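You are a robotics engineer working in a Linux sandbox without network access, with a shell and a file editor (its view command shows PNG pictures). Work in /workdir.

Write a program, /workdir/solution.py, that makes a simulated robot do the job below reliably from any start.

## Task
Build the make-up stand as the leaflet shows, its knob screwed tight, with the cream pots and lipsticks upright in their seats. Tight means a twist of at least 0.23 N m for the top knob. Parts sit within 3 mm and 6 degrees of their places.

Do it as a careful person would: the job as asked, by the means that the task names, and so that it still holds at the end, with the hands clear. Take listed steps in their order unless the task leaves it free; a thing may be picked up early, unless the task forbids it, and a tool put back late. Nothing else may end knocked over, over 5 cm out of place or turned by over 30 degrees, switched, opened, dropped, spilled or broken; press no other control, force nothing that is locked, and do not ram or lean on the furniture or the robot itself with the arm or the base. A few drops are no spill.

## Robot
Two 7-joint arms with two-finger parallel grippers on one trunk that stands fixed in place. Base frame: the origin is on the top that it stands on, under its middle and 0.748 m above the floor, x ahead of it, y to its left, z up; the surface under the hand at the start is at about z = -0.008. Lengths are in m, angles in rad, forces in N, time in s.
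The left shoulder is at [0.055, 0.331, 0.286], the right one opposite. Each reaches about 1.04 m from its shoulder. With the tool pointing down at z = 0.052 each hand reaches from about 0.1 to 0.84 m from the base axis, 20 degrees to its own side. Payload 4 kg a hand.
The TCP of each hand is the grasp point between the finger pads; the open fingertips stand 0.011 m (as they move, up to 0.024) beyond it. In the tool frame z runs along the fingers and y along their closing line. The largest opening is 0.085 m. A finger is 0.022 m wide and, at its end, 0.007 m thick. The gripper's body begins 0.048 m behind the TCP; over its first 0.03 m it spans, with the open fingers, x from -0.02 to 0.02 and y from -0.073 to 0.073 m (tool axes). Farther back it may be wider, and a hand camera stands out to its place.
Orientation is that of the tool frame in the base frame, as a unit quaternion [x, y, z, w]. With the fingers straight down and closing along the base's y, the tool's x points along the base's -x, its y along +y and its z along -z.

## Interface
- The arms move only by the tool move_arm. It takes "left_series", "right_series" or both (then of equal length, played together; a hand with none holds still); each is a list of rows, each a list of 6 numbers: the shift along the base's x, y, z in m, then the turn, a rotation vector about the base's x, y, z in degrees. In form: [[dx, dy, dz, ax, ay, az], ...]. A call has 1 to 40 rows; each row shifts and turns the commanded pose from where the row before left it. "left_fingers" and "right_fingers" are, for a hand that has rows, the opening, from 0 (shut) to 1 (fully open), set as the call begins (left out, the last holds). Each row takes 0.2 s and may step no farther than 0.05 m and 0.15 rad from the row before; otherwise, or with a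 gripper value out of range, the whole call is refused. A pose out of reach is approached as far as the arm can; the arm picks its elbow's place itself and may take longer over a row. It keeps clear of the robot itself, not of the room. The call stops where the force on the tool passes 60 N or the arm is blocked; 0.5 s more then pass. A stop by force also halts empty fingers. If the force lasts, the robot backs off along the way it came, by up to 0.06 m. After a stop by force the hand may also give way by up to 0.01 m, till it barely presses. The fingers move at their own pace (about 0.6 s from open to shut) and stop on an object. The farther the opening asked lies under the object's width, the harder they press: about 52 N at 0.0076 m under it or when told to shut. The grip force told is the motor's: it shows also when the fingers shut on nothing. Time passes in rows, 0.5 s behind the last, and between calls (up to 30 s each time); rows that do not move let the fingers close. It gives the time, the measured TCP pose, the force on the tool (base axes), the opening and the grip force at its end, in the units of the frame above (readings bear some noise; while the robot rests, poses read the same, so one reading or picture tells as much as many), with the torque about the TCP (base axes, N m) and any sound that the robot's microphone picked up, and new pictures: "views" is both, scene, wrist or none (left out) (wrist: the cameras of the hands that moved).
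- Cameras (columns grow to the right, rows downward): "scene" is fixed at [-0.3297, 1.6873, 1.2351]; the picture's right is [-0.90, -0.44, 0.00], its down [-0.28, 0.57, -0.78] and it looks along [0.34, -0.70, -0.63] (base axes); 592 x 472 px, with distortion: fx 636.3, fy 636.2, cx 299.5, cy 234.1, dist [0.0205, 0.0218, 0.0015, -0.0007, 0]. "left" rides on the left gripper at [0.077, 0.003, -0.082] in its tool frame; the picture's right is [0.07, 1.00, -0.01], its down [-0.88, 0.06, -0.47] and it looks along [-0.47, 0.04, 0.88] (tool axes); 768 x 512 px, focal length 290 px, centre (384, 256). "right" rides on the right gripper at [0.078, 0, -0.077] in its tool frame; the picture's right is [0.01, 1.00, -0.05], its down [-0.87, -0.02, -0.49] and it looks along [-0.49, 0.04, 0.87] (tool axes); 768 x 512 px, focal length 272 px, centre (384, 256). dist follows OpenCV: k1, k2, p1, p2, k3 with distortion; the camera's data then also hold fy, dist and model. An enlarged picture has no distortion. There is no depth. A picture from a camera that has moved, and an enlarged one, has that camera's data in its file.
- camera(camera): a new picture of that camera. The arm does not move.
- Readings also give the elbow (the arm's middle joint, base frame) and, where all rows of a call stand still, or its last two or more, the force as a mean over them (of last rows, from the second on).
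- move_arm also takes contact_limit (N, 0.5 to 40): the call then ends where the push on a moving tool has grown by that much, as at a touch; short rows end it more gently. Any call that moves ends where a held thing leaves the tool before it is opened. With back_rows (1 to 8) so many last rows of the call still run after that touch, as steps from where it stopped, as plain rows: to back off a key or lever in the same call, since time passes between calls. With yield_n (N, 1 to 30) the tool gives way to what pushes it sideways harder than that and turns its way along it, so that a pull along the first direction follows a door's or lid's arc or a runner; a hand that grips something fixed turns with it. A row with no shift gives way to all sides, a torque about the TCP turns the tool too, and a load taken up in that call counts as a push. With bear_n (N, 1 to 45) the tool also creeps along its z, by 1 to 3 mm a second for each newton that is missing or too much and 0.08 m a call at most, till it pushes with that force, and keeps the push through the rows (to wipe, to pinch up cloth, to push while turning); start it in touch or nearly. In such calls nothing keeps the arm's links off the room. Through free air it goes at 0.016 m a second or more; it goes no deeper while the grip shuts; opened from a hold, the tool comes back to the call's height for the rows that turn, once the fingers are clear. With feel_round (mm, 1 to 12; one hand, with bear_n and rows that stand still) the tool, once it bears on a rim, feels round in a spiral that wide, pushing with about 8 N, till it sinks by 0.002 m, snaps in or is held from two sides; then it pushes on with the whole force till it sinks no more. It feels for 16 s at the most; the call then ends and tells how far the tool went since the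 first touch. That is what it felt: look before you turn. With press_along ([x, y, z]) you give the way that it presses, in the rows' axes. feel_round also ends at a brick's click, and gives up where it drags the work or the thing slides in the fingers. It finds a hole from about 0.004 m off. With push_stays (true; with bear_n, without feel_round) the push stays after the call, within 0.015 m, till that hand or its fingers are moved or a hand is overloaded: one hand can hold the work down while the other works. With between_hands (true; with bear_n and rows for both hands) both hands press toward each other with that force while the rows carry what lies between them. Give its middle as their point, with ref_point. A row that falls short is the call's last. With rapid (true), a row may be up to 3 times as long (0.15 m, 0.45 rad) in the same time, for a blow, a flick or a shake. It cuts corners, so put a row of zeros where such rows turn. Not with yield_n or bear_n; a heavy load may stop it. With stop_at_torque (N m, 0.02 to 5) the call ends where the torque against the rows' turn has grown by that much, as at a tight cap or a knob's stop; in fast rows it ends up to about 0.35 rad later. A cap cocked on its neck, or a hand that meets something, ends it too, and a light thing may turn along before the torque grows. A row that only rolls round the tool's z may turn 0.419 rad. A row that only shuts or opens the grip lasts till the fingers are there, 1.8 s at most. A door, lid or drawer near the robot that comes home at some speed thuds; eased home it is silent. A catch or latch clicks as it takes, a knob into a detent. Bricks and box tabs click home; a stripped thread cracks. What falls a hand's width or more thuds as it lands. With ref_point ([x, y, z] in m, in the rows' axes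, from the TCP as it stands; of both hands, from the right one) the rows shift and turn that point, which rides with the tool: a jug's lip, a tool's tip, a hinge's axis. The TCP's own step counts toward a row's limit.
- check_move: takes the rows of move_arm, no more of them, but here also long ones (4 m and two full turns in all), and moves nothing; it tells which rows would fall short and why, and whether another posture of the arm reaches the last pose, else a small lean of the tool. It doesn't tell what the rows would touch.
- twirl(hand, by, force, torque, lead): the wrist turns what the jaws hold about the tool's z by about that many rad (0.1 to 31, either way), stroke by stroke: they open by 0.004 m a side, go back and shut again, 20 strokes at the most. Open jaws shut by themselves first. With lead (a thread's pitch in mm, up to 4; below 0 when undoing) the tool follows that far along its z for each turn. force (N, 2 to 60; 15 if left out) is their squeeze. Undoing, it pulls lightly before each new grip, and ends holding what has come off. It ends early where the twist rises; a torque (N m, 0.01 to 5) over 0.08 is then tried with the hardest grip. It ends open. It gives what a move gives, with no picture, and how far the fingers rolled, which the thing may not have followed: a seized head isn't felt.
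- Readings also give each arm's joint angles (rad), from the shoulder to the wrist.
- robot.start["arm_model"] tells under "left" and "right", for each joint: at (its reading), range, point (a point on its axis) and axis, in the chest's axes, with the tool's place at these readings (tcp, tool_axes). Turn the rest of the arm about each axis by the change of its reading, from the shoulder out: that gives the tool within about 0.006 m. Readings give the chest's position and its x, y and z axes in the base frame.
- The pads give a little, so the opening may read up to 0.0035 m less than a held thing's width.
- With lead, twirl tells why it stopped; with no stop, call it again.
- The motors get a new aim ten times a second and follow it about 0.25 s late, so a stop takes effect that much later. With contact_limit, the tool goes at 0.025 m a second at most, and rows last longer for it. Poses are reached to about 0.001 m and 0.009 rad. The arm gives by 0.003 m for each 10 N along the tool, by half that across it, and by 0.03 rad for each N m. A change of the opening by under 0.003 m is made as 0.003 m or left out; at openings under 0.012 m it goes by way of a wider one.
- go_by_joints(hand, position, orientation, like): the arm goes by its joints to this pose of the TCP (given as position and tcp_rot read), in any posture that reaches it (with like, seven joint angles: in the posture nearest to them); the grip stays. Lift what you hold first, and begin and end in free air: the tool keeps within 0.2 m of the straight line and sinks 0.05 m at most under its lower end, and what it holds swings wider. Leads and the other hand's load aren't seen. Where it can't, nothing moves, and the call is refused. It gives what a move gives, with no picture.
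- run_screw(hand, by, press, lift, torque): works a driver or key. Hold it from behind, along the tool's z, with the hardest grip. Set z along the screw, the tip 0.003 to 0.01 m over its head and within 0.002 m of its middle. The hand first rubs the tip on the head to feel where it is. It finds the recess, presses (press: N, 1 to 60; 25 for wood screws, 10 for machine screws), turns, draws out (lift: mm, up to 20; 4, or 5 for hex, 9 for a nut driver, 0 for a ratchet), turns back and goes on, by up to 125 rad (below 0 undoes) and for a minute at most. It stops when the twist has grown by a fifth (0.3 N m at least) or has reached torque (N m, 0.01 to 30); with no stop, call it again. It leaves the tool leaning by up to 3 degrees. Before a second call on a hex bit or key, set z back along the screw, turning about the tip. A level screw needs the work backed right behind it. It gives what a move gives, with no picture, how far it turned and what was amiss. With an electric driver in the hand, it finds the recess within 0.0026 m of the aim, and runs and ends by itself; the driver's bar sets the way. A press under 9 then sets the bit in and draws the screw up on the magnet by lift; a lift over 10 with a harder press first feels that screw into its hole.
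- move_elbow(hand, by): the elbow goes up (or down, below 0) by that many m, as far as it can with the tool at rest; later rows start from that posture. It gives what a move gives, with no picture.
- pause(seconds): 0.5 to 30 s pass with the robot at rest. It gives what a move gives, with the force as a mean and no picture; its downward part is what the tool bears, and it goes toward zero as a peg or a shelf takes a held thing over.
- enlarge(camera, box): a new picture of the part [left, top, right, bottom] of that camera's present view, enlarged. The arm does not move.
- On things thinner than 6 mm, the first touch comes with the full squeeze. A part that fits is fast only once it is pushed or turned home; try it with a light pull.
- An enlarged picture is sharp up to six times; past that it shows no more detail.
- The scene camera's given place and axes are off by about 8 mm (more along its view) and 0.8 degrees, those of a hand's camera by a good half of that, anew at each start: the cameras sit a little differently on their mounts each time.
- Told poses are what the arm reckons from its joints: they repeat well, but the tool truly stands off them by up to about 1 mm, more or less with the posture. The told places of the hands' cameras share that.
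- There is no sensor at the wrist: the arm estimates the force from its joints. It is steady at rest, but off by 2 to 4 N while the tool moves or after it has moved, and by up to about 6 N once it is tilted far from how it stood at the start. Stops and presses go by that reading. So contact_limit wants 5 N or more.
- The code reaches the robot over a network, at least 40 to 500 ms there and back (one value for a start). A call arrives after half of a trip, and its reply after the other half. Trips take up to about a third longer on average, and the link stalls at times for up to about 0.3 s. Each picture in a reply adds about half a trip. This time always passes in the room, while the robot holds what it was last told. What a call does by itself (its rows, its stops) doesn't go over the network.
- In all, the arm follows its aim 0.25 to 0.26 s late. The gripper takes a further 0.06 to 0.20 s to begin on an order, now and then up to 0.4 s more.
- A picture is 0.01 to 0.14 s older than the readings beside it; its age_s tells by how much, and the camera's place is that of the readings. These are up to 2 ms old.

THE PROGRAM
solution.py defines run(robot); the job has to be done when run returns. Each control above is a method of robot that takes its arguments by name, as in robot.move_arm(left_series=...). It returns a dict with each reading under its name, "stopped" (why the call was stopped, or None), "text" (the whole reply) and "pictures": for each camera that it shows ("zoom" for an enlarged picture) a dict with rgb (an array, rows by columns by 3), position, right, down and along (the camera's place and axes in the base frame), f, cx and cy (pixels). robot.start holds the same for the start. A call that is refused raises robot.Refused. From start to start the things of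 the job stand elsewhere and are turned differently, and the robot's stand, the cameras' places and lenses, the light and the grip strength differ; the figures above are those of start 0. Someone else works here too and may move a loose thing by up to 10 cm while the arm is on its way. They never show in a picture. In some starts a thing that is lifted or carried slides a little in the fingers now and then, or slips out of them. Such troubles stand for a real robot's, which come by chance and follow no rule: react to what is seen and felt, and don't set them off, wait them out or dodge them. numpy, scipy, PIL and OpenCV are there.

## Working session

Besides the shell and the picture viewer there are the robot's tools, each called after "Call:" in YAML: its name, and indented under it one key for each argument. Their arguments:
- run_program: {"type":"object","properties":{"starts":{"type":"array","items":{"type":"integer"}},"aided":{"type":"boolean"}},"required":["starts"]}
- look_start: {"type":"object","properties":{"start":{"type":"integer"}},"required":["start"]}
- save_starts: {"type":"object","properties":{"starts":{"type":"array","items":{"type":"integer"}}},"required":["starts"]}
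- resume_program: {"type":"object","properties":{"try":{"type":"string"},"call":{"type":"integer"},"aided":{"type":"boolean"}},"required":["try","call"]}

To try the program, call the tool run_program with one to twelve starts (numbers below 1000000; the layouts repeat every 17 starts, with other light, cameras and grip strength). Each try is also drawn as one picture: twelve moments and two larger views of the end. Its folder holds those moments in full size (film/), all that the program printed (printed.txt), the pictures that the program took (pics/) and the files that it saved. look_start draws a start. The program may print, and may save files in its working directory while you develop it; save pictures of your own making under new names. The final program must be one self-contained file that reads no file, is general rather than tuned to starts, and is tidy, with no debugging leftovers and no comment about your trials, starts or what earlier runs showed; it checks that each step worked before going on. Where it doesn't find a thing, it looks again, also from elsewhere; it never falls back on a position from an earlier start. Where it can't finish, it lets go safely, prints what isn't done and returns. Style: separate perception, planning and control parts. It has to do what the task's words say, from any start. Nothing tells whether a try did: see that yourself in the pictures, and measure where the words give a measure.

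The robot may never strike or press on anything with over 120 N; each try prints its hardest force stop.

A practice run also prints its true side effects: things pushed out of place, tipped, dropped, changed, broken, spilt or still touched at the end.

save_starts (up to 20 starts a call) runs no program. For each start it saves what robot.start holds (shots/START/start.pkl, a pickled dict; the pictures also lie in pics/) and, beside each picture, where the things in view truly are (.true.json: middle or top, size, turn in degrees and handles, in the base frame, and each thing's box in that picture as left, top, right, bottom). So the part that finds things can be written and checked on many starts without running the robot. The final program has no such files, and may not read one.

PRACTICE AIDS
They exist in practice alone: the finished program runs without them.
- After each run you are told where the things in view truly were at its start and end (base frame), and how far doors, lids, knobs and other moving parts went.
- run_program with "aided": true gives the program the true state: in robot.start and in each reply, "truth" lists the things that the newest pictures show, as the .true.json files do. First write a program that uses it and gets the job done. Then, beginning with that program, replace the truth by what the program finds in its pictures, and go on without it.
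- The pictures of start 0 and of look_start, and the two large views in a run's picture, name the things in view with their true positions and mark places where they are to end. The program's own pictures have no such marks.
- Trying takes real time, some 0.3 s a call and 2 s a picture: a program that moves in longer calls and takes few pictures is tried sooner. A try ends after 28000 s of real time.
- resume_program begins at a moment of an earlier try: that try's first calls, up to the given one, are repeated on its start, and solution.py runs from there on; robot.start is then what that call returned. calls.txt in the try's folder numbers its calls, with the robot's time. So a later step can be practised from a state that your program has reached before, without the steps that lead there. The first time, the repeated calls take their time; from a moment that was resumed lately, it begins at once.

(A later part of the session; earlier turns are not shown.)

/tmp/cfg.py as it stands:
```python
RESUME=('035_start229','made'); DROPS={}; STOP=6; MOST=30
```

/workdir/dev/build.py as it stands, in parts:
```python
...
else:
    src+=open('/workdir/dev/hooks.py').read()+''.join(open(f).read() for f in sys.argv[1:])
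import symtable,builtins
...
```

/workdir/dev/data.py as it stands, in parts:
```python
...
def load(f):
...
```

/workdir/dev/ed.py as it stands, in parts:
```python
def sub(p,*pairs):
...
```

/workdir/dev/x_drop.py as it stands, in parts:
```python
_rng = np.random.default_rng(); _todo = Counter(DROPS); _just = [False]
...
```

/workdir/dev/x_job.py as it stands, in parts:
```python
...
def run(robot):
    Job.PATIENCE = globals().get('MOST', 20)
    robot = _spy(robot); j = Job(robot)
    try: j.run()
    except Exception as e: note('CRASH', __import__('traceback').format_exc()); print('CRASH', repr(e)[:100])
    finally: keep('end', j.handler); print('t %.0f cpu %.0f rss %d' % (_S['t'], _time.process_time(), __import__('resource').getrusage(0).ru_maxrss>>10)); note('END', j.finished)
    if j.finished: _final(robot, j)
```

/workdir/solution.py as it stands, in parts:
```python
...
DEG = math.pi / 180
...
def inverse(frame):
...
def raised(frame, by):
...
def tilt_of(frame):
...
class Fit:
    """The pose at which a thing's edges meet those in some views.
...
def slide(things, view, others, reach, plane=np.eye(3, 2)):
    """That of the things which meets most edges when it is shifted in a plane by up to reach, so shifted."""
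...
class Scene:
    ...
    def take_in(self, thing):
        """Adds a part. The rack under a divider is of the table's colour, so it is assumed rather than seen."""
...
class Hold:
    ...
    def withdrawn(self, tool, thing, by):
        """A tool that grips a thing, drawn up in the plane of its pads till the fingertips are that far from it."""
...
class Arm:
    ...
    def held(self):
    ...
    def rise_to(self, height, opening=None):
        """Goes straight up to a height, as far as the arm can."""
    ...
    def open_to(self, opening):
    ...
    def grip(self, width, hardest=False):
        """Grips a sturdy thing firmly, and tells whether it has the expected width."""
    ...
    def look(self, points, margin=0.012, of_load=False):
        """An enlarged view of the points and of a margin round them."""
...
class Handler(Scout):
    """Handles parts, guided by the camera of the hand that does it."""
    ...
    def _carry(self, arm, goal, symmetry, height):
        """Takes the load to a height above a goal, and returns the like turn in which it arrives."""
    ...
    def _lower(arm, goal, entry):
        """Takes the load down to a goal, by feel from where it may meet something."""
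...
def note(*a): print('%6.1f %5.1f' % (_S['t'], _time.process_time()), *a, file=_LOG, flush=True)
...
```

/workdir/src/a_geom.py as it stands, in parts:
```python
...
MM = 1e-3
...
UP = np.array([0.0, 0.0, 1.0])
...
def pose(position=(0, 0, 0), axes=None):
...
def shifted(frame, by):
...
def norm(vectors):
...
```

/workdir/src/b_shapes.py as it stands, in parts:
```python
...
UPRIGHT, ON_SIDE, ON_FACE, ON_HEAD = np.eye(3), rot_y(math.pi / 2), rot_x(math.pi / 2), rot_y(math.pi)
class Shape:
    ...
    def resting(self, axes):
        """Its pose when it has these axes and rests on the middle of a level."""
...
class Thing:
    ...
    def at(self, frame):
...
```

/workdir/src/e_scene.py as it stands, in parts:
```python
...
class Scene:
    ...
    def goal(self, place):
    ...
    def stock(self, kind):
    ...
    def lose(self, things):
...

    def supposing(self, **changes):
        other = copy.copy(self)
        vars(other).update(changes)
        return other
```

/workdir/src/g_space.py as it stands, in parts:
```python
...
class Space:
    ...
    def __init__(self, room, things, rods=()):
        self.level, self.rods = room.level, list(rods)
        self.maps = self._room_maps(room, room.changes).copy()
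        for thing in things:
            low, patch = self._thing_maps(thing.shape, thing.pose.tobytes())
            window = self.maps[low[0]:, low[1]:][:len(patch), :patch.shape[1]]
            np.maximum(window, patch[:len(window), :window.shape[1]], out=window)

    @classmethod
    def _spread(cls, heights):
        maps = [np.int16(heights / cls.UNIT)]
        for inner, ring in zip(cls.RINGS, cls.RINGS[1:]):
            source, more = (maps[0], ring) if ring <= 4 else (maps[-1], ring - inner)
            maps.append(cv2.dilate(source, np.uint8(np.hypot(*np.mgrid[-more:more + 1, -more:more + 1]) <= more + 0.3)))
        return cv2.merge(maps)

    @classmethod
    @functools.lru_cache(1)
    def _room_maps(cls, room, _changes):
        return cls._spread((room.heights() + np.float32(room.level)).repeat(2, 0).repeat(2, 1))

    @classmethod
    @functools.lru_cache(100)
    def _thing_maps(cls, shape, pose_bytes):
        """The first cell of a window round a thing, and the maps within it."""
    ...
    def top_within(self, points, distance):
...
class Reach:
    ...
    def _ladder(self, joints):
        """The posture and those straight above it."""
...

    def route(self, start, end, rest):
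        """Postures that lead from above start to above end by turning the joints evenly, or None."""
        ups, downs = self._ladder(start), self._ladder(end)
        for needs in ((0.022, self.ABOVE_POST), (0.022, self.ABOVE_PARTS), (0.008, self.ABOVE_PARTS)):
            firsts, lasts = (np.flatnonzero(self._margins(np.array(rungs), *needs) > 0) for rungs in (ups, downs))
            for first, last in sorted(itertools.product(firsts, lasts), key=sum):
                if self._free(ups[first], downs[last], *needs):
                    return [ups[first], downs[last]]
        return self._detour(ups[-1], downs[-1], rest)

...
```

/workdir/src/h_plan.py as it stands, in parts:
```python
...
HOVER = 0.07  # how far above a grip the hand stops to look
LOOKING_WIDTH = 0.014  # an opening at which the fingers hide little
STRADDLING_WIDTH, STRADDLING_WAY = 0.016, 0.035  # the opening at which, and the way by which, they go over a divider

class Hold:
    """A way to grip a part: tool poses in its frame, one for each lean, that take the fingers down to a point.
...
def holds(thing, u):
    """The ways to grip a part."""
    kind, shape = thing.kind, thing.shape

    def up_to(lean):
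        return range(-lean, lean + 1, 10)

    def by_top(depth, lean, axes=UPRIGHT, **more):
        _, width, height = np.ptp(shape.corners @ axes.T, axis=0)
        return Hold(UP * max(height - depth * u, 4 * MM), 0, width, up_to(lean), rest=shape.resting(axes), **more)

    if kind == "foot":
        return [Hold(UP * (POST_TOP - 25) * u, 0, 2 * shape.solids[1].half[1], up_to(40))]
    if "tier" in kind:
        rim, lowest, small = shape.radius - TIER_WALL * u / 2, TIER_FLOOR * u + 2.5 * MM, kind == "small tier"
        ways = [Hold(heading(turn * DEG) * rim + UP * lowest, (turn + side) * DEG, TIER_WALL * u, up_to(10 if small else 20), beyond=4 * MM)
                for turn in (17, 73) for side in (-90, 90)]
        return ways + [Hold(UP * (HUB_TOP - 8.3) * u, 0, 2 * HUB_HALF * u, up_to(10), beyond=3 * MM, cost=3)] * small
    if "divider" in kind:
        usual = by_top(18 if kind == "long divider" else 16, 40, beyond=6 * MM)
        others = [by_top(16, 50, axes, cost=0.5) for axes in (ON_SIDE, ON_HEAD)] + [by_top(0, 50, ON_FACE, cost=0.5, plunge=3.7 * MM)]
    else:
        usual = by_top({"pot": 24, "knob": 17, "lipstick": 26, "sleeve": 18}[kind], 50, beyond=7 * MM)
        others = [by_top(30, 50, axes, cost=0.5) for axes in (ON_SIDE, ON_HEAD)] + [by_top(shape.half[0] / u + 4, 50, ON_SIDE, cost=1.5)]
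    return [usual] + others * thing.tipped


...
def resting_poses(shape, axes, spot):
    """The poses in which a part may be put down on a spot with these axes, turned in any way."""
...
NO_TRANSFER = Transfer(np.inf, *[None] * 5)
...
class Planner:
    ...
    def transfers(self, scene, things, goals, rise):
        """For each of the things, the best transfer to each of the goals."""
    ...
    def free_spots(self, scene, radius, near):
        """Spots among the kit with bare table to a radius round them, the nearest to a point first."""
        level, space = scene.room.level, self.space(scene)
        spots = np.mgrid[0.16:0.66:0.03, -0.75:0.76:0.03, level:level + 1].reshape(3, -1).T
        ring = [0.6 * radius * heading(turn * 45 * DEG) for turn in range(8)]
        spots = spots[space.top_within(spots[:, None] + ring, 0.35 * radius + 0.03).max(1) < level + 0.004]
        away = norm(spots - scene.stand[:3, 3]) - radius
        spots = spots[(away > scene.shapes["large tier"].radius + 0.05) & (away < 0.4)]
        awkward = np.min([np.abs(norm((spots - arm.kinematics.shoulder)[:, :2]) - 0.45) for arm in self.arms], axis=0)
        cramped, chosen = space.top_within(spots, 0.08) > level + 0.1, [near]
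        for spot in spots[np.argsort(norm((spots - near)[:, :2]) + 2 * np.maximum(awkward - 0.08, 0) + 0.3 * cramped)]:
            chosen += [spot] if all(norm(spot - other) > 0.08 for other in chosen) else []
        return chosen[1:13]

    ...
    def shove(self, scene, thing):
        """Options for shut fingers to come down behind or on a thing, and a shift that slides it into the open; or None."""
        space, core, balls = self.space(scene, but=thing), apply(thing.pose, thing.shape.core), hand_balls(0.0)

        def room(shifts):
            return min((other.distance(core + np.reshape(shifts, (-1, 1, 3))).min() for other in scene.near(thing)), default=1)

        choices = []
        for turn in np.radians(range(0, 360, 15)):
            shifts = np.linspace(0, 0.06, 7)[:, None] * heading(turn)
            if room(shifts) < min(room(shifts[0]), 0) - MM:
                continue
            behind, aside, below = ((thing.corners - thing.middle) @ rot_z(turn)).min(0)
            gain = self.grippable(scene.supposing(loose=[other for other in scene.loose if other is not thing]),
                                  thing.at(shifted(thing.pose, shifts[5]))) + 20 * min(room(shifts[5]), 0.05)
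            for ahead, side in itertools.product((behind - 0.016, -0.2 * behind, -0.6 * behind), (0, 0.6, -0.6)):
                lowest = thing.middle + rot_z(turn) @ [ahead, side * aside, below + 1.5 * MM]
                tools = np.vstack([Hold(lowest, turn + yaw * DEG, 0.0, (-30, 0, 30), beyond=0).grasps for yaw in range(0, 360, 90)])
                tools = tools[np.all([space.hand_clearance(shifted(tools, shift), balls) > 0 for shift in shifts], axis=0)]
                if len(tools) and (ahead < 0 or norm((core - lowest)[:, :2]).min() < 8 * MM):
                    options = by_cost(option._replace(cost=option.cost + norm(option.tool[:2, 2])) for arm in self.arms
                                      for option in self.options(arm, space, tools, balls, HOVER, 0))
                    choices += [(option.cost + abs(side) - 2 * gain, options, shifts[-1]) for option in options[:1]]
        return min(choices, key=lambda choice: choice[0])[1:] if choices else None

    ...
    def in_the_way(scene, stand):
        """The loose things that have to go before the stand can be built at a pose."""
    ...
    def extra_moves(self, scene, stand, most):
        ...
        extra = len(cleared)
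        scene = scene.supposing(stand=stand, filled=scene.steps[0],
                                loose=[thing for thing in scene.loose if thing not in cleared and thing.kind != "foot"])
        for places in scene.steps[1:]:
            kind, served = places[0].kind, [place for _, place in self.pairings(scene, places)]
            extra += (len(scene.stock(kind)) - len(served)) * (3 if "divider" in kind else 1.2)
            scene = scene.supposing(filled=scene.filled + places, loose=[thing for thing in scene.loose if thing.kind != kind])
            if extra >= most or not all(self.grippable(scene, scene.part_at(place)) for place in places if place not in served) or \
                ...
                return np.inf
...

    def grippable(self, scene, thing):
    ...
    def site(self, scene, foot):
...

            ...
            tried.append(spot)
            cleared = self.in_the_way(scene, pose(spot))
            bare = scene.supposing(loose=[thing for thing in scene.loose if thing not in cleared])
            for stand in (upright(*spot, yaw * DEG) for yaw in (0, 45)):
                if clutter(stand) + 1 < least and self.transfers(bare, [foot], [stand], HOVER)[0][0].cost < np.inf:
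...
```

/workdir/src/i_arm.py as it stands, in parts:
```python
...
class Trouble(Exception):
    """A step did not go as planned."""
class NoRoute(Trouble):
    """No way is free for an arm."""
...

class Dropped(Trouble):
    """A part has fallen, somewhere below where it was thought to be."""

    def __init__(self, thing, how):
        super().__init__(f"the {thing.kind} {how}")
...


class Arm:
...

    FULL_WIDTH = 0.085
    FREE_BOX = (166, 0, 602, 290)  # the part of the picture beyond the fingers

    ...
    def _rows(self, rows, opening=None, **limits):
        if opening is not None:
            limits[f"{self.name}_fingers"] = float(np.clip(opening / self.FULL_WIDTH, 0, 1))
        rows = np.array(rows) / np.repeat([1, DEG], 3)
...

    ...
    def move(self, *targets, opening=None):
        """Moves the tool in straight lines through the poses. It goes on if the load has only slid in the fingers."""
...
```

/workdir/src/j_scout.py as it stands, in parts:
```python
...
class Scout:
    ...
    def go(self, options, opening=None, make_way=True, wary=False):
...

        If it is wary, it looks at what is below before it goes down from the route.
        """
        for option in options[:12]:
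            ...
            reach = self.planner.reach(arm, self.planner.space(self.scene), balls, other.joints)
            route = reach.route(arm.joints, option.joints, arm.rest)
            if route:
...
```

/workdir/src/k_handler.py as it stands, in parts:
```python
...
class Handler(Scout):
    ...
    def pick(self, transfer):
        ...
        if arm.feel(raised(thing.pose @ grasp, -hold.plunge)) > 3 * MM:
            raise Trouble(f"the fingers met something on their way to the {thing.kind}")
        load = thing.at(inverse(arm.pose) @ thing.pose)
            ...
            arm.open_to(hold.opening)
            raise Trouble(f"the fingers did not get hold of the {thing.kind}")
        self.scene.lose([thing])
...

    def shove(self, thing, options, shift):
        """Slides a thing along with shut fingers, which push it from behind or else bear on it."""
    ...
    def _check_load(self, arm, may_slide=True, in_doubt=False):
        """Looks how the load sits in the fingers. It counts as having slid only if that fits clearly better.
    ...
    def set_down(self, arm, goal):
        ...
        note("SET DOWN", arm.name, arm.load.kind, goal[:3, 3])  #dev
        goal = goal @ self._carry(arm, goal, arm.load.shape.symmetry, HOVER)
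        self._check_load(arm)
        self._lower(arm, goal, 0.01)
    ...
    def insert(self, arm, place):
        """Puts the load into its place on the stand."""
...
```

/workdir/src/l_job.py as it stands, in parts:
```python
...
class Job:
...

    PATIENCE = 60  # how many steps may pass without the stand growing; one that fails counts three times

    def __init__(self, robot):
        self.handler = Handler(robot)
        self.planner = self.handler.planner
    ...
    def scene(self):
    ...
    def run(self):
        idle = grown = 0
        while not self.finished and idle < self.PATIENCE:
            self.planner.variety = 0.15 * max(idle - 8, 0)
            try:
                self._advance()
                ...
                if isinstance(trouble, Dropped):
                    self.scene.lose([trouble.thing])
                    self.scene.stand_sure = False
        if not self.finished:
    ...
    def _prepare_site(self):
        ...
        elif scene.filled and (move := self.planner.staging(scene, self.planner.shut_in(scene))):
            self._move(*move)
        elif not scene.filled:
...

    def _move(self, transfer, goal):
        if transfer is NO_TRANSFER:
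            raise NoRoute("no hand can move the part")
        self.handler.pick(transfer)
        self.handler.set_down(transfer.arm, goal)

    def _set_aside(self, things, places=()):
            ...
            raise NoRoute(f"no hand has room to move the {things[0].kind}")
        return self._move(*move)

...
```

```bash
cd /workdir && cat > /tmp/e.py <<'E'
import sys; sys.path.insert(0,'/workdir/dev'); from ed import sub
sub('e_scene', ('''    def supposing(self, **changes):
        other = copy.copy(self)
        vars(other).update(changes)
        return other
''','''    def supposing(self, **changes):
        other = copy.copy(self)
        vars(other).update(changes)
        return other

    def without(self, things):
        return self.supposing(loose=[thing for thing in self.loose if thing not in things])
'''))
sub('h_plan',
('''    def by_top(depth, lean, axes=UPRIGHT, **more):
        _, width, height = np.ptp(shape.corners @ axes.T, axis=0)
        return Hold(UP * max(height - depth * u, 4 * MM), 0, width, up_to(lean), rest=shape.resting(axes), **more)
''','''    def by_top(depth, lean, axes=UPRIGHT, aside=0, **more):
        _, width, height = np.ptp(shape.corners @ axes.T, axis=0)
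        return Hold((aside * u, 0, max(height - depth * u, 4 * MM)), 0, width, up_to(lean), rest=shape.resting(axes), **more)
'''),
('''        others = [by_top(16, 50, axes, cost=0.5) for axes in (ON_SIDE, ON_HEAD)] + [by_top(0, 50, ON_FACE, cost=0.5, plunge=3.7 * MM)]
''','''        others = [by_top(16, 50, axes, cost=0.5) for axes in (ON_SIDE, ON_HEAD)]
        others += [by_top(0, 50, *way, cost=0.5, plunge=3.7 * MM) for way in ((ON_FACE, 0), (ON_FACE @ ON_SIDE, 4))]
'''),
('''    return [usual] + others * thing.tipped
''','''    return [usual] + [hold for hold in others if thing.tipped and hold.opening < FULL_WIDTH]
'''),
('''LOOKING_WIDTH = 0.014  # an opening at which the fingers hide little
''','''FULL_WIDTH, LOOKING_WIDTH = 0.085, 0.014  # the largest opening, and one at which the fingers hide little
'''),
('''space.top_within(spots, 0.08) > level + 0.1, [near]''','''space.top_within(spots, 0.08) > level + 0.1, []'''),
('''        return chosen[1:13]''','''        return chosen[:12]'''),
(('''        for thing in things:
            without = scene.supposing(loose''','''    def shove('''),'''        for thing in things:
            without, makeshifts = scene.without([thing]), []
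            spots = self.free_spots(without, thing.shape.radius, thing.middle)
            for axes in [UPRIGHT] + [ON_SIDE, ON_FACE] * thing.tipped:
                for spot in spots:
                    elsewhere = bool(norm((spot - thing.middle)[:2]) > 0.08)
                    if not (elsewhere or (places and thing.tipped)):
                        continue
                    goals, ends = resting_poses(thing.shape, axes, spot), [scene.goal(place) for place in places]
                    ends += [] if axes is UPRIGHT else resting_poses(thing.shape, UPRIGHT, spot)
                    moves = [move for move in zip(self.transfers(scene, [thing], goals, HOVER)[0], goals) if move[0].cost < np.inf]
                    onward = self.transfers(without, [thing.at(goal) for _, goal in moves], ends, HOVER)
                    costs = [move[0].cost + min((transfer.cost for transfer in row), default=0) for move, row in zip(moves, onward)]
                    if min(costs, default=np.inf) < np.inf:
                        return moves[np.argmin(costs)]
                    makeshifts += moves * (thing.tipped and elsewhere)
                if makeshifts:
                    return min(makeshifts, key=lambda move: move[0].cost)
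        return None

'''),
('''            gain = self.grippable(scene.supposing(loose=[other for other in scene.loose if other is not thing]),
                                  thing.at(shifted(thing.pose, shifts[5]))) + 20 * min(room(shifts[5]), 0.05)
''','''            gain = self.grippable(scene.without([thing]), thing.at(shifted(thing.pose, shifts[5]))) + 20 * min(room(shifts[5]), 0.05)
'''),
('''        scene = scene.supposing(stand=stand, filled=scene.steps[0],
                                loose=[thing for thing in scene.loose if thing not in cleared and thing.kind != "foot"])
''','''        scene = scene.without(cleared + scene.stock("foot")).supposing(stand=stand, filled=scene.steps[0])
'''),
('''scene.supposing(filled=scene.filled + places, loose=[thing for thing in scene.loose if thing.kind != kind])''',
 '''scene.without(scene.stock(kind)).supposing(filled=scene.filled + places)'''),
('''            cleared = self.in_the_way(scene, pose(spot))
            bare = scene.supposing(loose=[thing for thing in scene.loose if thing not in cleared])
''','''            bare = scene.without(self.in_the_way(scene, pose(spot)))
'''))
sub('i_arm', ('''    FULL_WIDTH = 0.085
''',''),('self.FULL_WIDTH','FULL_WIDTH'),
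('''class Dropped(Trouble):''','''class Missed(Trouble):
    """The fingers have not got hold of a part."""


class Dropped(Trouble):'''))
sub('g_space', ('''    def route(self, start, end, rest):
        """Postures that lead from above start to above end by turning the joints evenly, or None."""
        ups, downs = self._ladder(start), self._ladder(end)
        for needs in ((0.022, self.ABOVE_POST), (0.022, self.ABOVE_PARTS), (0.008, self.ABOVE_PARTS)):
''','''    def route(self, start, end, rest, low=False):
        """Postures that lead from above start to above end by turning the joints evenly, or None."""
        ups, downs = self._ladder(start), self._ladder(end)
        for needs in ((0.022, 0.0 if low else self.ABOVE_POST), (0.022, self.ABOVE_PARTS), (0.008, self.ABOVE_PARTS)):
'''))
sub('j_scout', ('''        If it is wary, it looks at what is below before it goes down from the route.
''','''        If it is wary, it looks at what is below before it goes down from the route. What only the fingertips hold is kept low.
'''),('''reach.route(arm.joints, option.joints, arm.rest)''','''reach.route(arm.joints, option.joints, arm.rest, low=arm.load and arm.hold.plunge)'''))
sub('k_handler', ('''raise Trouble(f"the fingers met something on their way to the {thing.kind}")''','''raise Missed(f"the fingers met something on their way to the {thing.kind}")'''),
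('''raise Trouble(f"the fingers did not get hold of the {thing.kind}")''','''raise Missed(f"the fingers did not get hold of the {thing.kind}")'''),
('''arm.load.shape.symmetry, HOVER)
        self._check_load(arm)''','''arm.load.shape.symmetry, 0.04)
        self._check_load(arm)'''))
sub('l_job', (('''    PATIENCE = 60''','''    def __init__'''),'''    PATIENCE = 60  # how many steps may pass without the stand growing; one that fails counts three times
    MOST_DROPS = 30  # each of them makes a new situation, and so gives back some patience

'''),
('''        idle = grown = 0
        while not self.finished and idle < self.PATIENCE:
            self.planner.variety = 0.15 * max(idle - 8, 0)
''','''        idle = grown = drops = 0
        while not self.finished and idle < self.PATIENCE and drops < self.MOST_DROPS:
            self.planner.variety = np.clip(0.15 * (idle - 8), 0, 3)
'''),
('''                    self.scene.lose([trouble.thing])
''','''                    idle, drops = idle // 2, drops + 1
                    self.scene.lose([trouble.thing])
'''),
('''    def _move(self, transfer, goal):
        if transfer is NO_TRANSFER:
            raise NoRoute("no hand can move the part")
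        self.handler.pick(transfer)
''','''    def _shove(self, thing):
        """Slides a thing that has tipped over into the open, and tells whether that could be done."""
        shove = thing.tipped and self.planner.shove(self.scene, thing)
        if shove:
            self.sought = False
            self.handler.shove(thing, *shove)
        return bool(shove)

    def _pick(self, transfer):
        """Picks a part up. If the fingers keep missing it, it has to lie elsewhere."""
        try:
            self.handler.pick(transfer)
        except Missed:
            if self.planner.variety:
                self._shove(transfer.thing)
            raise

    def _move(self, transfer, goal):
        if transfer is NO_TRANSFER:
            raise NoRoute("no hand can move the part")
        self._pick(transfer)
'''),
('''        for thing in things:
            if not move and thing.tipped and (shove := planner.shove(scene, thing)):
                self.sought = False
                return self.handler.shove(thing, *shove)
''','''        if not move and any(map(self._shove, things)):
            return
'''),
('''        return self._move(*move)''','''        self._move(*move)'''),
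('''        self.handler.pick(transfer)
        for place in sorted''','''        self._pick(transfer)
        for place in sorted'''))
E
python /tmp/e.py; cat dev/ed.py; grep -n "def tilt_of" -A3 src/a_geom.py; python dev/build.py dev/x_job.py
```

```text
def sub(p,*pairs):
    p='/workdir/src/'+p.replace('.py','')+'.py' if '/' not in p else p
    s=open(p).read()
    for a,b in pairs:
        if isinstance(a,tuple): i=s.index(a[0]); a=s[i:s.index(a[1],i)] if a[1] else s[i:]
        assert a in s,(p,a); s=s.replace(a,b)
    open(p,'w').write(s)
86:def tilt_of(frame):
87-    return math.acos(np.clip(frame[2, 2], -1, 1))
88-
89-
2851 lines
```

```bash
cd /workdir && cat > dev/x_end.py <<'E'
_sd0 = Handler.set_down; _cnt = [0]
def _tilt(tag, arm, thing):
    v = arm.look(thing.corners, of_load=True)
    f = Fit(slide([thing], v, [], 3 * MM), [v], [0.003] * 3 + [0.1] * 3, [], 2 * MM, spacing=0.8 * MM)
    n = f.pose[:3, 1] * np.sign(f.pose[:2, 1] @ arm.pose[:2, 2])
    return '%s q%.2f away %.1f' % (tag, f.quality, -n[2] / DEG), f
def _sd(self, arm, goal):
    if 'divider' not in arm.load.kind or abs(goal[2, 0]) < 0.9: return _sd0(self, arm, goal)
    note("SET DOWN", arm.name, arm.load.kind, goal[:3, 3])
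    goal = goal @ self._carry(arm, goal, arm.load.shape.symmetry, 0.04)
    for k in range(9):
        self._check_load(arm); self._lower(arm, goal, 0.01); self._check_load(arm, may_slide=False)
        _cnt[0] += 1; var = _rng.integers(3); out = [_tilt('held', arm, arm.held)[0], 'stop %d dz %.1f' % (bool(arm.stopped), (arm.held.pose[2, 3] - goal[2, 3]) * 1e3)]
        load, thing, at = arm.load, arm.held, arm.pose; arm.load = None
        if var == 1: arm.open_to(arm.hold.width - 1.5 * MM); arm.open_to(arm.hold.width + 1.6 * MM)
        if var == 2: arm.open_to(arm.hold.width + 0.3 * MM)
        arm.open_to(arm.hold.opening)
        out += [_tilt('open', arm, thing)[0], 'sank %.1f' % ((at[2, 3] - arm.pose[2, 3]) * 1e3)]
        arm.rise_to(arm.hold.withdrawn(arm.pose, thing, 0.02)[2, 3])
        text, f = _tilt('up', arm, thing)
        note('ONEND var', var, 'cam', 'up' if at[2, 0] > 0 else 'down', 'lean %.0f' % (180 - tilt_of(at) / DEG), *out, text)
        if f.quality < 0.7 or k == 8: break
        arm.move(raised(at, 0.01)); arm.move(at)
        if not arm.grip(arm.hold.width): arm.open_to(arm.hold.opening); break
        arm.load = thing.at(inverse(arm.pose) @ thing.pose); arm.move(raised(arm.pose, 0.04))
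    self.scene.take_in(thing)
Handler.set_down = _sd
E
echo "DROPS={'long divider':2}; STOP=5; MOST=40" > /tmp/cfg.py; python dev/build.py /tmp/cfg.py dev/x_job.py dev/x_drop.py dev/x_end.py; sed -i 's/    if j.finished: _final(robot, j)/    if j.finished and j.tight: _final(robot, j)/' dev/x_job.py solution.py
```

```text
2899 lines
```

Call:
run_program:
  starts: [53,54,55,56,61,62]
  aided: true

```text
start 53: the program ran to its end; ended at 2594 s after 1575 calls; force stops 0; side effects: mu long0 was dropped, not set down; picture: runs/040_start53/film.png
truly, at the start (base frame, m): stand foot middle [0.227, 0.114, 0.086], turned 70.0 degrees; large tier middle [0.445, 0.51, 0.015], turned -99.0 degrees; small tier middle [0.464, -0.076, 0.015], turned -77.0 degrees; square sleeve middle [0.314, 0.281, 0.039], turned -38.0 degrees; long divider middle [0.213, 0.577, 0.027], turned -3.0 degrees; long divider middle [0.211, 0.54, 0.027], turned -3.0 degrees; long divider middle [0.209, 0.502, 0.027], turned -3.0 degrees; long divider middle [0.207, 0.465, 0.027], turned -3.0 degrees; short divider middle [0.294, -0.039, 0.023], turned -29.0 degrees; short divider middle [0.276, -0.072, 0.023], turned -29.0 degrees; short divider middle [0.258, -0.105, 0.023], turned -29.0 degrees; short divider middle [0.24, -0.138, 0.023], turned -29.0 degrees; cream pot middle [0.303, 0.351, 0.019], turned -108.0 degrees; lipstick middle [0.502, 0.129, 0.037], turned -131.0 degrees; cream pot middle [0.16, 0.398, 0.019], turned 91.0 degrees; lipstick middle [0.398, 0.178, 0.037], turned 149.0 degrees
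truly, at the end (base frame, m): large tier middle [0.281, 0.121, 0.034], turned 176.0 degrees; small tier middle [0.464, -0.076, 0.015], turned -77.0 degrees; square sleeve middle [0.314, 0.281, 0.039], turned -38.0 degrees; long divider middle [0.138, 0.354, 0.002], turned 125.0 degrees; long divider middle [0.37, 0.492, 0.002], turned 90.0 degrees; long divider middle [0.338, 0.117, 0.044], turned -4.0 degrees; short divider middle [0.294, -0.039, 0.023], turned -29.0 degrees; short divider middle [0.276, -0.072, 0.023], turned -29.0 degrees; short divider middle [0.258, -0.105, 0.023], turned -29.0 degrees; short divider middle [0.24, -0.138, 0.023], turned -29.0 degrees; cream pot middle [0.3, 0.351, 0.019], turned -108.0 degrees; lipstick middle [0.502, 0.129, 0.037], turned -131.0 degrees; cream pot middle [0.163, 0.401, 0.019], turned 93.0 degrees; lipstick middle [0.398, 0.178, 0.037], turned 149.0 degrees; cream pot middle [0.439, 0.23, 0.019], turned 157.0 degrees; lipstick middle [0.443, 0.081, 0.037], turned 17.0 degrees
Trying again: the long divider slipped out of the fingers.
Trying again: the long divider slipped out of the fingers.
Trying again: a long divider is no longer where it was.
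Trying again: the long divider is no longer where it was.
Trying again: the left arm did not get where it was sent: stopped in row 2 (left hand): the arm was blocked (arm near the robot's body); the commanded pose is now the measured one.
Trying again: the long divider is no longer where it was.
Trying again: the long divider is no longer where it was.
Trying again: the long divider slipped out of the fingers.
Trying again: a lipstick is no longer where it was.
Trying again: the long divider is no longer where it was.
Trying again: a long divider is no longer where it was.
Trying again: the long divider slipped out of the fingers.
Trying again: a long divider is no longer where it was.
Trying again: the long divider is no longer where it was.
Trying again: a long divider is no longer where it was.
Trying again: the long divider slipped out of the fingers.
Trying again: the long divider is no longer where it was.
Trying again: the long divider is no longer where it was.
Trying again: the long divider slipped out of the fingers.
Trying again: a lipstick is no longer where it was.
Trying again: the long divider is no longer where it was.
Trying again: the long divider slipped out of the fingers.
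Trying again: a long divider is no longer where it was.
Trying again: the long divider is no longer where it was.
Trying again: the long divider is no longer where it was.
Trying again: a long divider is no longer where it was.
Trying again: the long divider is no longer where it was.
Not done: 2 x long divider, 4 x pot, 1 x sleeve, 1 x small tier, 4 x short divider, 1 x knob, 4 x lipstick, tightening the knob
t 2594 cpu 256 rss 375

start 54: the program ran to its end; ended at 476 s after 297 calls; force stops 0; side effects: none; picture: runs/040_start54/film.png
truly, at the start (base frame, m): stand foot middle [0.264, 0.111, 0.081], turned -16.0 degrees; large tier middle [0.489, 0.365, 0.008], turned -94.0 degrees; small tier middle [0.453, -0.255, 0.008], turned 160.0 degrees; square sleeve middle [0.25, -0.072, 0.032], turned -90.0 degrees; long divider middle [0.264, 0.36, 0.019], turned 15.0 degrees; long divider middle [0.274, 0.322, 0.019], turned 15.0 degrees; long divider middle [0.284, 0.285, 0.019], turned 15.0 degrees; long divider middle [0.293, 0.247, 0.019], turned 15.0 degrees; short divider middle [0.25, -0.156, 0.015], turned 18.0 degrees; short divider middle [0.253, -0.196, 0.015], turned 18.0 degrees; short divider middle [0.274, -0.23, 0.015], turned 18.0 degrees; short divider middle [0.286, -0.267, 0.015], turned 18.0 degrees; cream pot middle [0.468, 0.176, 0.012], turned -96.0 degrees; lipstick middle [0.35, -0.036, 0.03], turned -159.0 degrees; cream pot middle [0.154, 0.305, 0.012], turned -91.0 degrees; lipstick middle [0.409, 0.011, 0.03], turned -59.0 degrees
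truly, at the end (base frame, m): stand foot middle [0.261, 0.061, 0.081], turned -45.0 degrees; large tier middle [0.261, 0.062, 0.027], turned -135.0 degrees; small tier middle [0.453, -0.255, 0.008], turned 160.0 degrees; square sleeve middle [0.25, -0.072, 0.032], turned -90.0 degrees; long divider middle [0.303, 0.019, 0.038], turned -45.0 degrees; long divider middle [0.304, 0.104, 0.038], turned 45.0 degrees; long divider middle [0.219, 0.019, 0.038], turned -135.0 degrees; long divider middle [0.229, 0.192, -0.006], turned 102.0 degrees; short divider middle [0.25, -0.156, 0.015], turned 18.0 degrees; short divider middle [0.253, -0.196, 0.015], turned 18.0 degrees; short divider middle [0.274, -0.23, 0.015], turned 18.0 degrees; short divider middle [0.286, -0.267, 0.015], turned 18.0 degrees; cream pot middle [0.468, 0.176, 0.012], turned -96.0 degrees; lipstick middle [0.35, -0.036, 0.03], turned -159.0 degrees; cream pot middle [0.154, 0.305, 0.012], turned -91.0 degrees; lipstick middle [0.409, 0.011, 0.03], turned -59.0 degrees
Trying again: the long divider slipped out of the fingers.
Trying again: the long divider slipped out of the fingers.
t 476 cpu 73 rss 365

start 55: the program ran to its end; ended at 1171 s after 737 calls; force stops 0; side effects: none; picture: runs/040_start55/film.png
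truly, at the start (base frame, m): stand foot middle [0.311, -0.014, 0.08], turned -73.0 degrees; large tier middle [0.47, 0.3, 0.013], turned -97.0 degrees; small tier middle [0.536, -0.294, 0.013], turned -65.0 degrees; square sleeve middle [0.515, -0.132, 0.035], turned -7.0 degrees; long divider middle [0.38, -0.343, 0.023], turned 159.0 degrees; long divider middle [0.299, 0.284, 0.023], turned -9.0 degrees; long divider middle [0.287, 0.25, 0.023], turned -10.0 degrees; long divider middle [0.305, 0.32, 0.023], turned 171.0 degrees; short divider middle [0.404, -0.276, 0.02], turned -20.0 degrees; short divider middle [0.392, -0.309, 0.02], turned -20.0 degrees; short divider middle [0.289, 0.214, 0.02], turned -8.0 degrees; short divider middle [0.359, -0.373, 0.02], turned -21.0 degrees; cream pot middle [0.18, 0.079, 0.017], turned -48.0 degrees; lipstick middle [0.126, 0.127, 0.033], turned 157.0 degrees; cream pot middle [0.499, -0.067, 0.017], turned -179.0 degrees; lipstick middle [0.229, -0.199, 0.033], turned 141.0 degrees
truly, at the end (base frame, m): stand foot middle [0.311, -0.014, 0.08], turned -73.0 degrees; large tier middle [0.31, -0.013, 0.03], turned -163.0 degrees; small tier middle [0.536, -0.294, 0.013], turned -65.0 degrees; square sleeve middle [0.515, -0.132, 0.035], turned -7.0 degrees; long divider middle [0.382, -0.325, 0.019], turned 160.0 degrees; long divider middle [0.363, 0.003, 0.04], turned 17.0 degrees; long divider middle [0.503, 0.18, 0.0], turned -1.0 degrees; long divider middle [0.257, -0.03, 0.04], turned 17.0 degrees; short divider middle [0.405, -0.275, 0.02], turned -20.0 degrees; short divider middle [0.393, -0.307, 0.02], turned -20.0 degrees; short divider middle [0.288, 0.213, 0.02], turned -8.0 degrees; short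 divider middle [0.359, -0.372, 0.02], turned -21.0 degrees; cream pot middle [0.18, 0.079, 0.017], turned -48.0 degrees; lipstick middle [0.126, 0.127, 0.033], turned 157.0 degrees; cream pot middle [0.499, -0.067, 0.017], turned -179.0 degrees; lipstick middle [0.229, -0.199, 0.033], turned 141.0 degrees
Trying again: the long divider slipped out of the fingers.
Trying again: the long divider slipped out of the fingers.
Trying again: the long divider is no longer where it was.
Trying again: the long divider is no longer where it was.
Trying again: the long divider needs another grip than it seemed to.
Trying again: the long divider is no longer where it was.
Trying again: the long divider is no longer where it was.
Trying again: the long divider is no longer where it was.
Trying again: the long divider is no longer where it was.
Trying again: the long divider is no longer where it was.
Trying again: the long divider is no longer where it was.
Not done: 2 x long divider, 4 x pot, 1 x sleeve, 1 x small tier, 4 x short divider, 1 x knob, 4 x lipstick, tightening the knob
t 1171 cpu 151 rss 440

start 56: the program ran to its end; ended at 1871 s after 1004 calls; force stops 0; side effects: none; picture: runs/040_start56/film.png
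truly, at the start (base frame, m): stand foot middle [0.373, 0.157, 0.076], turned -152.0 degrees; large tier middle [0.477, 0.443, 0.007], turned -76.0 degrees; small tier middle [0.456, -0.109, 0.007], turned 178.0 degrees; square sleeve middle [0.162, -0.147, 0.03], turned 87.0 degrees; long divider middle [0.289, 0.497, 0.018], turned -12.0 degrees; long divider middle [0.313, -0.121, 0.018], turned 1.0 degrees; long divider middle [0.273, 0.426, 0.018], turned -15.0 degrees; long divider middle [0.312, -0.193, 0.018], turned 1.0 degrees; short divider middle [0.313, -0.085, 0.014], turned -1.0 degrees; short divider middle [0.312, -0.157, 0.014], turned 179.0 degrees; short divider middle [0.276, 0.462, 0.014], turned 165.0 degrees; short divider middle [0.259, 0.392, 0.014], turned -15.0 degrees; cream pot middle [0.225, -0.004, 0.011], turned -87.0 degrees; lipstick middle [0.21, -0.05, 0.028], turned 83.0 degrees; cream pot middle [0.194, 0.199, 0.011], turned -106.0 degrees; lipstick middle [0.115, -0.104, 0.028], turned 99.0 degrees
truly, at the end (base frame, m): stand foot middle [0.341, 0.061, 0.076], turned -180.0 degrees; large tier middle [0.341, 0.061, 0.025], turned -90.0 degrees; small tier middle [0.481, -0.105, 0.007], turned 178.0 degrees; square sleeve middle [0.162, -0.147, 0.03], turned 87.0 degrees; long divider middle [0.341, 0.005, 0.035], turned -90.0 degrees; long divider middle [0.601, -0.212, -0.006], turned 46.0 degrees; long divider middle [0.397, 0.061, 0.035], turned 0.0 degrees; long divider middle [0.601, -0.218, -0.002], turned -45.0 degrees; short divider middle [0.313, -0.083, 0.014], turned -1.0 degrees; short divider middle [0.312, -0.158, 0.014], turned 179.0 degrees; short divider middle [0.276, 0.461, 0.014], turned 165.0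 degrees; short divider middle [0.258, 0.39, 0.014], turned -15.0 degrees; cream pot middle [0.16, 0.121, 0.011], turned -45.0 degrees; lipstick middle [0.21, -0.05, 0.028], turned 83.0 degrees; cream pot middle [0.194, 0.199, 0.011], turned -106.0 degrees; lipstick middle [0.115, -0.104, 0.028], turned 99.0 degrees
Trying again: the long divider slipped out of the fingers.
Trying again: the long divider slipped out of the fingers.
Trying again: the long divider is no longer where it was.
Trying again: a small tier is no longer where it was.
Trying again: a long divider is no longer where it was.
Trying again: the long divider is no longer where it was.
Trying again: the long divider is no longer where it was.
Trying again: the long divider slipped out of the fingers.
Trying again: the long divider is no longer where it was.
Trying again: the long divider is no longer where it was.
Trying again: a long divider is no longer where it was.
Trying again: the long divider is no longer where it was.
Trying again: the fingers met something on their way to the long divider.
Not done: 2 x long divider, 4 x pot, 1 x sleeve, 1 x small tier, 4 x short divider, 1 x knob, 4 x lipstick, tightening the knob
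t 1871 cpu 433 rss 647

start 61: the program ran to its end; ended at 1433 s after 864 calls; force stops 0; side effects: none; picture: runs/040_start61/film.png
truly, at the start (base frame, m): stand foot middle [0.292, 0.115, 0.074], turned -75.0 degrees; large tier middle [0.55, 0.441, 0.008], turned -96.0 degrees; small tier middle [0.427, -0.161, 0.008], turned 117.0 degrees; long divider middle [0.378, 0.451, 0.019], turned -6.0 degrees; long divider middle [0.375, 0.416, 0.019], turned -6.0 degrees; long divider middle [0.137, -0.172, 0.019], turned 147.0 degrees; long divider middle [0.156, -0.142, 0.019], turned -33.0 degrees; short divider middle [0.193, -0.084, 0.015], turned -33.0 degrees; short divider middle [0.18, -0.116, 0.015], turned -34.0 degrees; short divider middle [0.367, 0.347, 0.015], turned -6.0 degrees; short divider middle [0.371, 0.382, 0.015], turned 174.0 degrees; lipstick middle [0.443, 0.2, 0.029], turned -1.0 degrees; cream pot middle [0.23, 0.504, 0.012], turned -144.0 degrees; lipstick middle [0.455, 0.101, 0.029], turned 25.0 degrees; cream pot middle [0.528, 0.247, 0.012], turned 83.0 degrees; cream pot middle [0.238, 0.297, 0.012], turned -87.0 degrees
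truly, at the end (base frame, m): stand foot middle [0.292, 0.114, 0.074], turned -75.0 degrees; large tier middle [0.292, 0.114, 0.026], turned -165.0 degrees; small tier middle [0.427, -0.161, 0.008], turned 117.0 degrees; square sleeve middle [0.117, 0.26, 0.03], turned 179.0 degrees; long divider middle [0.582, 0.483, -0.004], turned 45.0 degrees; long divider middle [0.42, 0.004, -0.004], turned 173.0 degrees; long divider middle [0.306, 0.062, 0.035], turned 105.0 degrees; long divider middle [0.344, 0.127, 0.035], turned 15.0 degrees; short divider middle [0.194, -0.085, 0.015], turned -34.0 degrees; short divider middle [0.18, -0.117, 0.015], turned -34.0 degrees; short divider middle [0.367, 0.347, 0.015], turned -6.0 degrees; short divider middle [0.371, 0.382, 0.015], turned 174.0 degrees; cream pot middle [0.099, 0.141, 0.012], turned 8.0 degrees; lipstick middle [0.443, 0.2, 0.029], turned -1.0 degrees; cream pot middle [0.23, 0.504, 0.012], turned -144.0 degrees; lipstick middle [0.455, 0.101, 0.029], turned 25.0 degrees
Trying again: the long divider slipped out of the fingers.
Trying again: the long divider needs another grip than it seemed to.
Trying again: the long divider slipped out of the fingers.
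Trying again: a long divider is no longer where it was.
Trying again: the long divider is no longer where it was.
Trying again: a long divider is no longer where it was.
Trying again: the long divider is no longer where it was.
Trying again: a long divider is no longer where it was.
Trying again: the long divider needs another grip than it seemed to.
Trying again: the long divider is no longer where it was.
Trying again: the long divider is no longer where it was.
Trying again: a long divider is no longer where it was.
Not done: 2 x long divider, 4 x pot, 1 x sleeve, 1 x small tier, 4 x short divider, 1 x knob, 4 x lipstick, tightening the knob
t 1433 cpu 130 rss 382

start 62: the program ran to its end; ended at 1077 s after 746 calls; force stops 0; side effects: mu long1 was dropped, not set down; picture: runs/040_start62/film.png
truly, at the start (base frame, m): stand foot middle [0.289, -0.036, 0.073], turned -117.0 degrees; large tier middle [0.476, 0.206, 0.007], turned -91.0 degrees; small tier middle [0.547, -0.404, 0.007], turned 80.0 degrees; square sleeve middle [0.324, -0.163, 0.029], turned 176.0 degrees; long divider middle [0.272, -0.342, 0.017], turned -5.0 degrees; long divider middle [0.281, -0.308, 0.017], turned 177.0 degrees; long divider middle [0.311, 0.194, 0.017], turned -5.0 degrees; long divider middle [0.325, 0.263, 0.017], turned -3.0 degrees; short divider middle [0.281, -0.238, 0.014], turned -5.0 degrees; short divider middle [0.278, -0.273, 0.014], turned -5.0 degrees; short divider middle [0.314, 0.228, 0.014], turned 175.0 degrees; short divider middle [0.308, 0.159, 0.014], turned -5.0 degrees; cream pot middle [0.099, 0.131, 0.011], turned 155.0 degrees; lipstick middle [0.387, -0.159, 0.027], turned -124.0 degrees; cream pot middle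 [0.424, 0.058, 0.011], turned -46.0 degrees; lipstick middle [0.356, -0.289, 0.027], turned -143.0 degrees
truly, at the end (base frame, m): stand foot middle [0.288, -0.036, 0.073], turned -117.0 degrees; large tier middle [0.288, -0.036, 0.024], turned -117.0 degrees; small tier middle [0.547, -0.404, 0.007], turned 80.0 degrees; square sleeve middle [0.324, -0.163, 0.029], turned 176.0 degrees; long divider middle [0.336, -0.06, 0.034], turned -27.0 degrees; long divider middle [0.279, -0.086, 0.026], turned -62.0 degrees; long divider middle [0.313, 0.012, 0.034], turned -117.0 degrees; long divider middle [0.241, -0.012, 0.034], turned -27.0 degrees; short divider middle [0.281, -0.24, 0.014], turned -5.0 degrees; short divider middle [0.278, -0.275, 0.014], turned -5.0 degrees; short divider middle [0.295, 0.258, 0.013], turned 130.0 degrees; short divider middle [0.242, 0.213, 0.013], turned -50.0 degrees; cream pot middle [0.099, 0.131, 0.011], turned 155.0 degrees; lipstick middle [0.387, -0.159, 0.027], turned -124.0 degrees; cream pot middle [0.424, 0.058, 0.011], turned -46.0 degrees; lipstick middle [0.356, -0.289, 0.027], turned -143.0 degrees
Trying again: the long divider slipped out of the fingers.
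Trying again: the long divider slipped out of the fingers.
Trying again: a short divider is no longer where it was.
Trying again: a long divider is no longer where it was.
Trying again: a short divider is no longer where it was.
Trying again: a long divider is no longer where it was.
Trying again: a long divider is no longer where it was.
t 1077 cpu 146 rss 403
```

```bash
cd /workdir && for s in 53 55 56 61 62; do echo $s; grep ONEND runs/040_start$s/log.txt | cut -c1-6,19- | sed 's/ away//g; s/lean //' | head -14; done
```

```text
53
 577.3 var 2 cam down 60 held q0.99 -0.6 stop 0 dz 0.5 open q0.98 -1.8 sank 0.1 up q0.99 2.1
 589.8 var 0 cam down 60 held q0.97 0.1 stop 1 dz 0.5 open q0.98 0.5 sank 0.1 up q0.99 1.7
 602.2 var 0 cam down 60 held q0.96 -1.6 stop 0 dz 0.6 open q0.99 -1.4 sank 1.4 up q1.00 1.3
 617.8 var 1 cam down 60 held q1.00 0.2 stop 0 dz 0.6 open q0.32 2.9 sank 0.2 up q0.16 1.9
 684.7 var 0 cam up 40 held q0.97 0.3 stop 0 dz -0.8 open q0.30 -0.4 sank 0.2 up q0.23 -0.1
 813.5 var 1 cam down 19 held q1.00 -0.5 stop 0 dz 0.7 open q0.13 -2.7 sank 0.2 up q0.14 1.1
 894.5 var 0 cam up 40 held q0.98 0.1 stop 0 dz -0.9 open q0.97 0.1 sank 0.1 up q0.98 0.1
 906.6 var 0 cam up 40 held q0.98 0.2 stop 0 dz -0.6 open q0.65 -0.1 sank 0.2 up q0.98 1.2
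1116.6 var 1 cam down 60 held q0.80 0.8 stop 0 dz 0.7 open q0.33 3.1 sank 0.3 up q0.10 -1.6
1201.5 var 1 cam down 50 held q0.97 0.3 stop 0 dz 0.7 open q0.20 9.3 sank 1.5 up q0.09 -0.1
1270.6 var 2 cam up 50 held q0.98 0.1 stop 0 dz -0.4 open q0.80 0.4 sank 0.4 up q1.00 2.3
1372.4 var 0 cam down 40 held q0.99 0.3 stop 0 dz 0.4 open q0.99 0.3 sank 0.1 up q1.00 0.2
1385.7 var 0 cam down 40 held q0.96 0.1 stop 0 dz 0.4 open q0.18 -1.4 sank 1.0 up q0.26 -2.7
1494.5 var 0 cam down 50 held q0.20 -2.0 stop 0 dz -0.6 open q0.32 -0.6 sank -0.2 up q0.07 2.0
55
 515.1 var 2 cam down 40 held q0.99 -0.4 stop 0 dz 0.9 open q0.07 -2.4 sank 1.5 up q0.06 -1.0
 587.0 var 1 cam up 50 held q0.98 0.2 stop 0 dz -0.7 open q0.98 -0.3 sank -0.1 up q1.00 -0.3
 597.7 var 2 cam up 49 held q0.98 0.2 stop 0 dz -0.5 open q0.25 0.8 sank -0.4 up q0.29 0.8
 673.5 var 1 cam down 40 held q0.99 -0.4 stop 0 dz 0.9 open q0.99 -0.9 sank 1.9 up q1.00 -0.8
 794.5 var 0 cam up 50 held q0.98 0.1 stop 0 dz -0.4 open q0.98 -0.1 sank 0.0 up q1.00 -0.5
 889.0 var 0 cam down 41 held q0.98 -0.6 stop 0 dz 1.0 open q0.32 -3.8 sank 2.1 up q0.02 0.8
 967.8 var 1 cam up 70 held q1.00 0.0 stop 0 dz -0.0 open q0.16 0.4 sank 1.3 up q0.19 -0.1
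1049.4 var 1 cam down 41 held q0.99 -0.1 stop 0 dz 0.8 open q0.21 4.1 sank 1.2 up q0.21 0.9
1137.4 var 2 cam up 60 held q0.98 -0.3 stop 0 dz -0.7 open q0.31 -1.0 sank 0.3 up q0.33 -1.0
56
1118.4 var 1 cam up 60 held q0.81 -0.9 stop 0 dz -2.0 open q0.99 0.1 sank -0.3 up q1.00 0.0
1131.0 var 2 cam up 61 held q0.99 -0.3 stop 0 dz -0.4 open q1.00 0.6 sank -0.3 up q1.00 0.5
1219.3 var 2 cam down 51 held q0.99 -0.7 stop 0 dz 0.6 open q0.05 -1.0 sank 1.4 up q0.12 -2.0
1323.3 var 2 cam up 61 held q1.00 -0.5 stop 0 dz 0.2 open q0.10 -0.9 sank 0.5 up q0.13 -0.2
1455.2 var 2 cam up 50 held q0.98 -0.2 stop 0 dz -0.5 open q0.03 -0.5 sank 0.2 up q0.21 -1.0
1543.0 var 1 cam down 41 held q0.98 0.2 stop 0 dz 0.7 open q0.29 4.1 sank 1.6 up q0.29 0.0
1643.2 var 1 cam down 50 held q0.99 0.0 stop 0 dz 0.8 open q0.15 -2.1 sank 0.3 up q0.11 -0.3
1744.7 var 0 cam up 60 held q0.97 -0.3 stop 1 dz -0.6 open q0.95 1.0 sank 0.1 up q0.98 0.9
1757.6 var 2 cam up 62 held q0.97 -0.4 stop 0 dz -0.2 open q0.13 -0.5 sank 0.6 up q0.20 -1.7
61
 474.7 var 1 cam up 50 held q1.00 -0.1 stop 0 dz 1.6 open q1.00 0.0 sank 0.1 up q1.00 -0.0
 489.4 var 1 cam up 50 held q0.99 -0.3 stop 0 dz 1.6 open q1.00 -0.7 sank 0.1 up q1.00 -0.4
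 504.2 var 1 cam up 50 held q1.00 -0.4 stop 1 dz 1.6 open q1.00 -0.5 sank 0.0 up q1.00 0.0
 515.8 var 0 cam up 51 held q0.99 -0.1 stop 0 dz 0.5 open q1.00 -1.2 sank 1.2 up q1.00 0.7
 527.6 var 0 cam up 51 held q0.98 -0.1 stop 0 dz 0.8 open q0.34 -0.5 sank 2.4 up q0.04 -0.2
 642.3 var 1 cam down 40 held q0.99 0.4 stop 0 dz 0.5 open q0.14 -2.6 sank 2.3 up q0.13 -0.2
 697.2 var 2 cam down 40 held q0.93 0.5 stop 0 dz 1.0 open q0.98 0.6 sank 0.1 up q0.99 -0.3
 708.9 var 0 cam down 40 held q0.94 0.4 stop 0 dz 0.8 open q0.36 8.4 sank 1.7 up q0.38 -0.1
 872.8 var 1 cam up 50 held q0.99 0.5 stop 0 dz -0.7 open q1.00 1.3 sank 0.1 up q0.99 -0.5
 884.6 var 0 cam up 50 held q0.99 -0.1 stop 0 dz -0.5 open q0.56 3.4 sank 0.1 up q0.03 0.6
1000.1 var 2 cam up 60 held q0.99 -0.2 stop 0 dz 0.7 open q0.99 0.3 sank 1.8 up q0.99 0.5
1013.7 var 2 cam up 60 held q1.00 -0.3 stop 0 dz 0.9 open q0.24 -0.5 sank 0.3 up q0.29 -0.3
1187.2 var 1 cam down 40 held q0.95 0.9 stop 0 dz 0.8 open q0.29 -3.2 sank 1.7 up q0.38 -3.8
1287.2 var 2 cam down 41 held q1.00 0.3 stop 0 dz 1.1 open q0.05 -1.6 sank 0.5 up q0.11 -1.4
62
 648.9 var 0 cam down 50 held q1.00 -0.3 stop 0 dz 0.6 open q1.00 -0.8 sank 0.2 up q1.00 -0.1
 660.9 var 2 cam down 50 held q0.99 -0.7 stop 0 dz 0.6 open q0.34 3.4 sank 1.3 up q0.16 -0.0
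 763.7 var 0 cam up 61 held q1.00 -0.3 stop 0 dz 0.2 open q0.99 -1.2 sank 1.1 up q1.00 0.1
 776.6 var 1 cam up 61 held q1.00 0.1 stop 0 dz -0.0 open q0.28 6.1 sank 0.5 up q0.15 -1.4
 851.6 var 1 cam up 70 held q1.00 0.1 stop 0 dz 0.2 open q0.17 -1.0 sank 0.4 up q0.13 0.0
 934.2 var 2 cam up 60 held q1.00 0.1 stop 0 dz -0.0 open q0.99 -1.3 sank 1.5 up q1.00 -1.1
 945.3 var 2 cam up 59 held q1.00 0.1 stop 0 dz -0.2 open q1.00 0.1 sank 0.4 up q0.99 0.2
 955.8 var 0 cam up 59 held q0.99 0.2 stop 0 dz -0.1 open q1.00 -0.1 sank 1.0 up q1.00 -0.2
 968.9 var 1 cam up 59 held q1.00 0.4 stop 0 dz -0.1 open q1.00 0.8 sank 0.9 up q1.00 0.7
 979.2 var 0 cam up 60 held q1.00 0.1 stop 0 dz -0.1 open q1.00 0.0 sank 1.2 up q1.00 -0.1
 992.4 var 1 cam up 59 held q1.00 0.7 stop 0 dz -0.1 open q0.98 -0.8 sank 0.4 up q1.00 0.5
1006.1 var 1 cam up 59 held q1.00 -0.1 stop 0 dz -0.0 open q0.98 -0.7 sank 1.4 up q1.00 0.6
1015.7 var 0 cam up 58 held q0.98 0.4 stop 0 dz -0.2 open q0.98 -1.0 sank 1.0 up q1.00 -0.6
1029.0 var 1 cam up 57 held q0.98 0.1 stop 0 dz -0.1 open q0.98 -2.2 sank 1.0 up q0.99 -2.2
```

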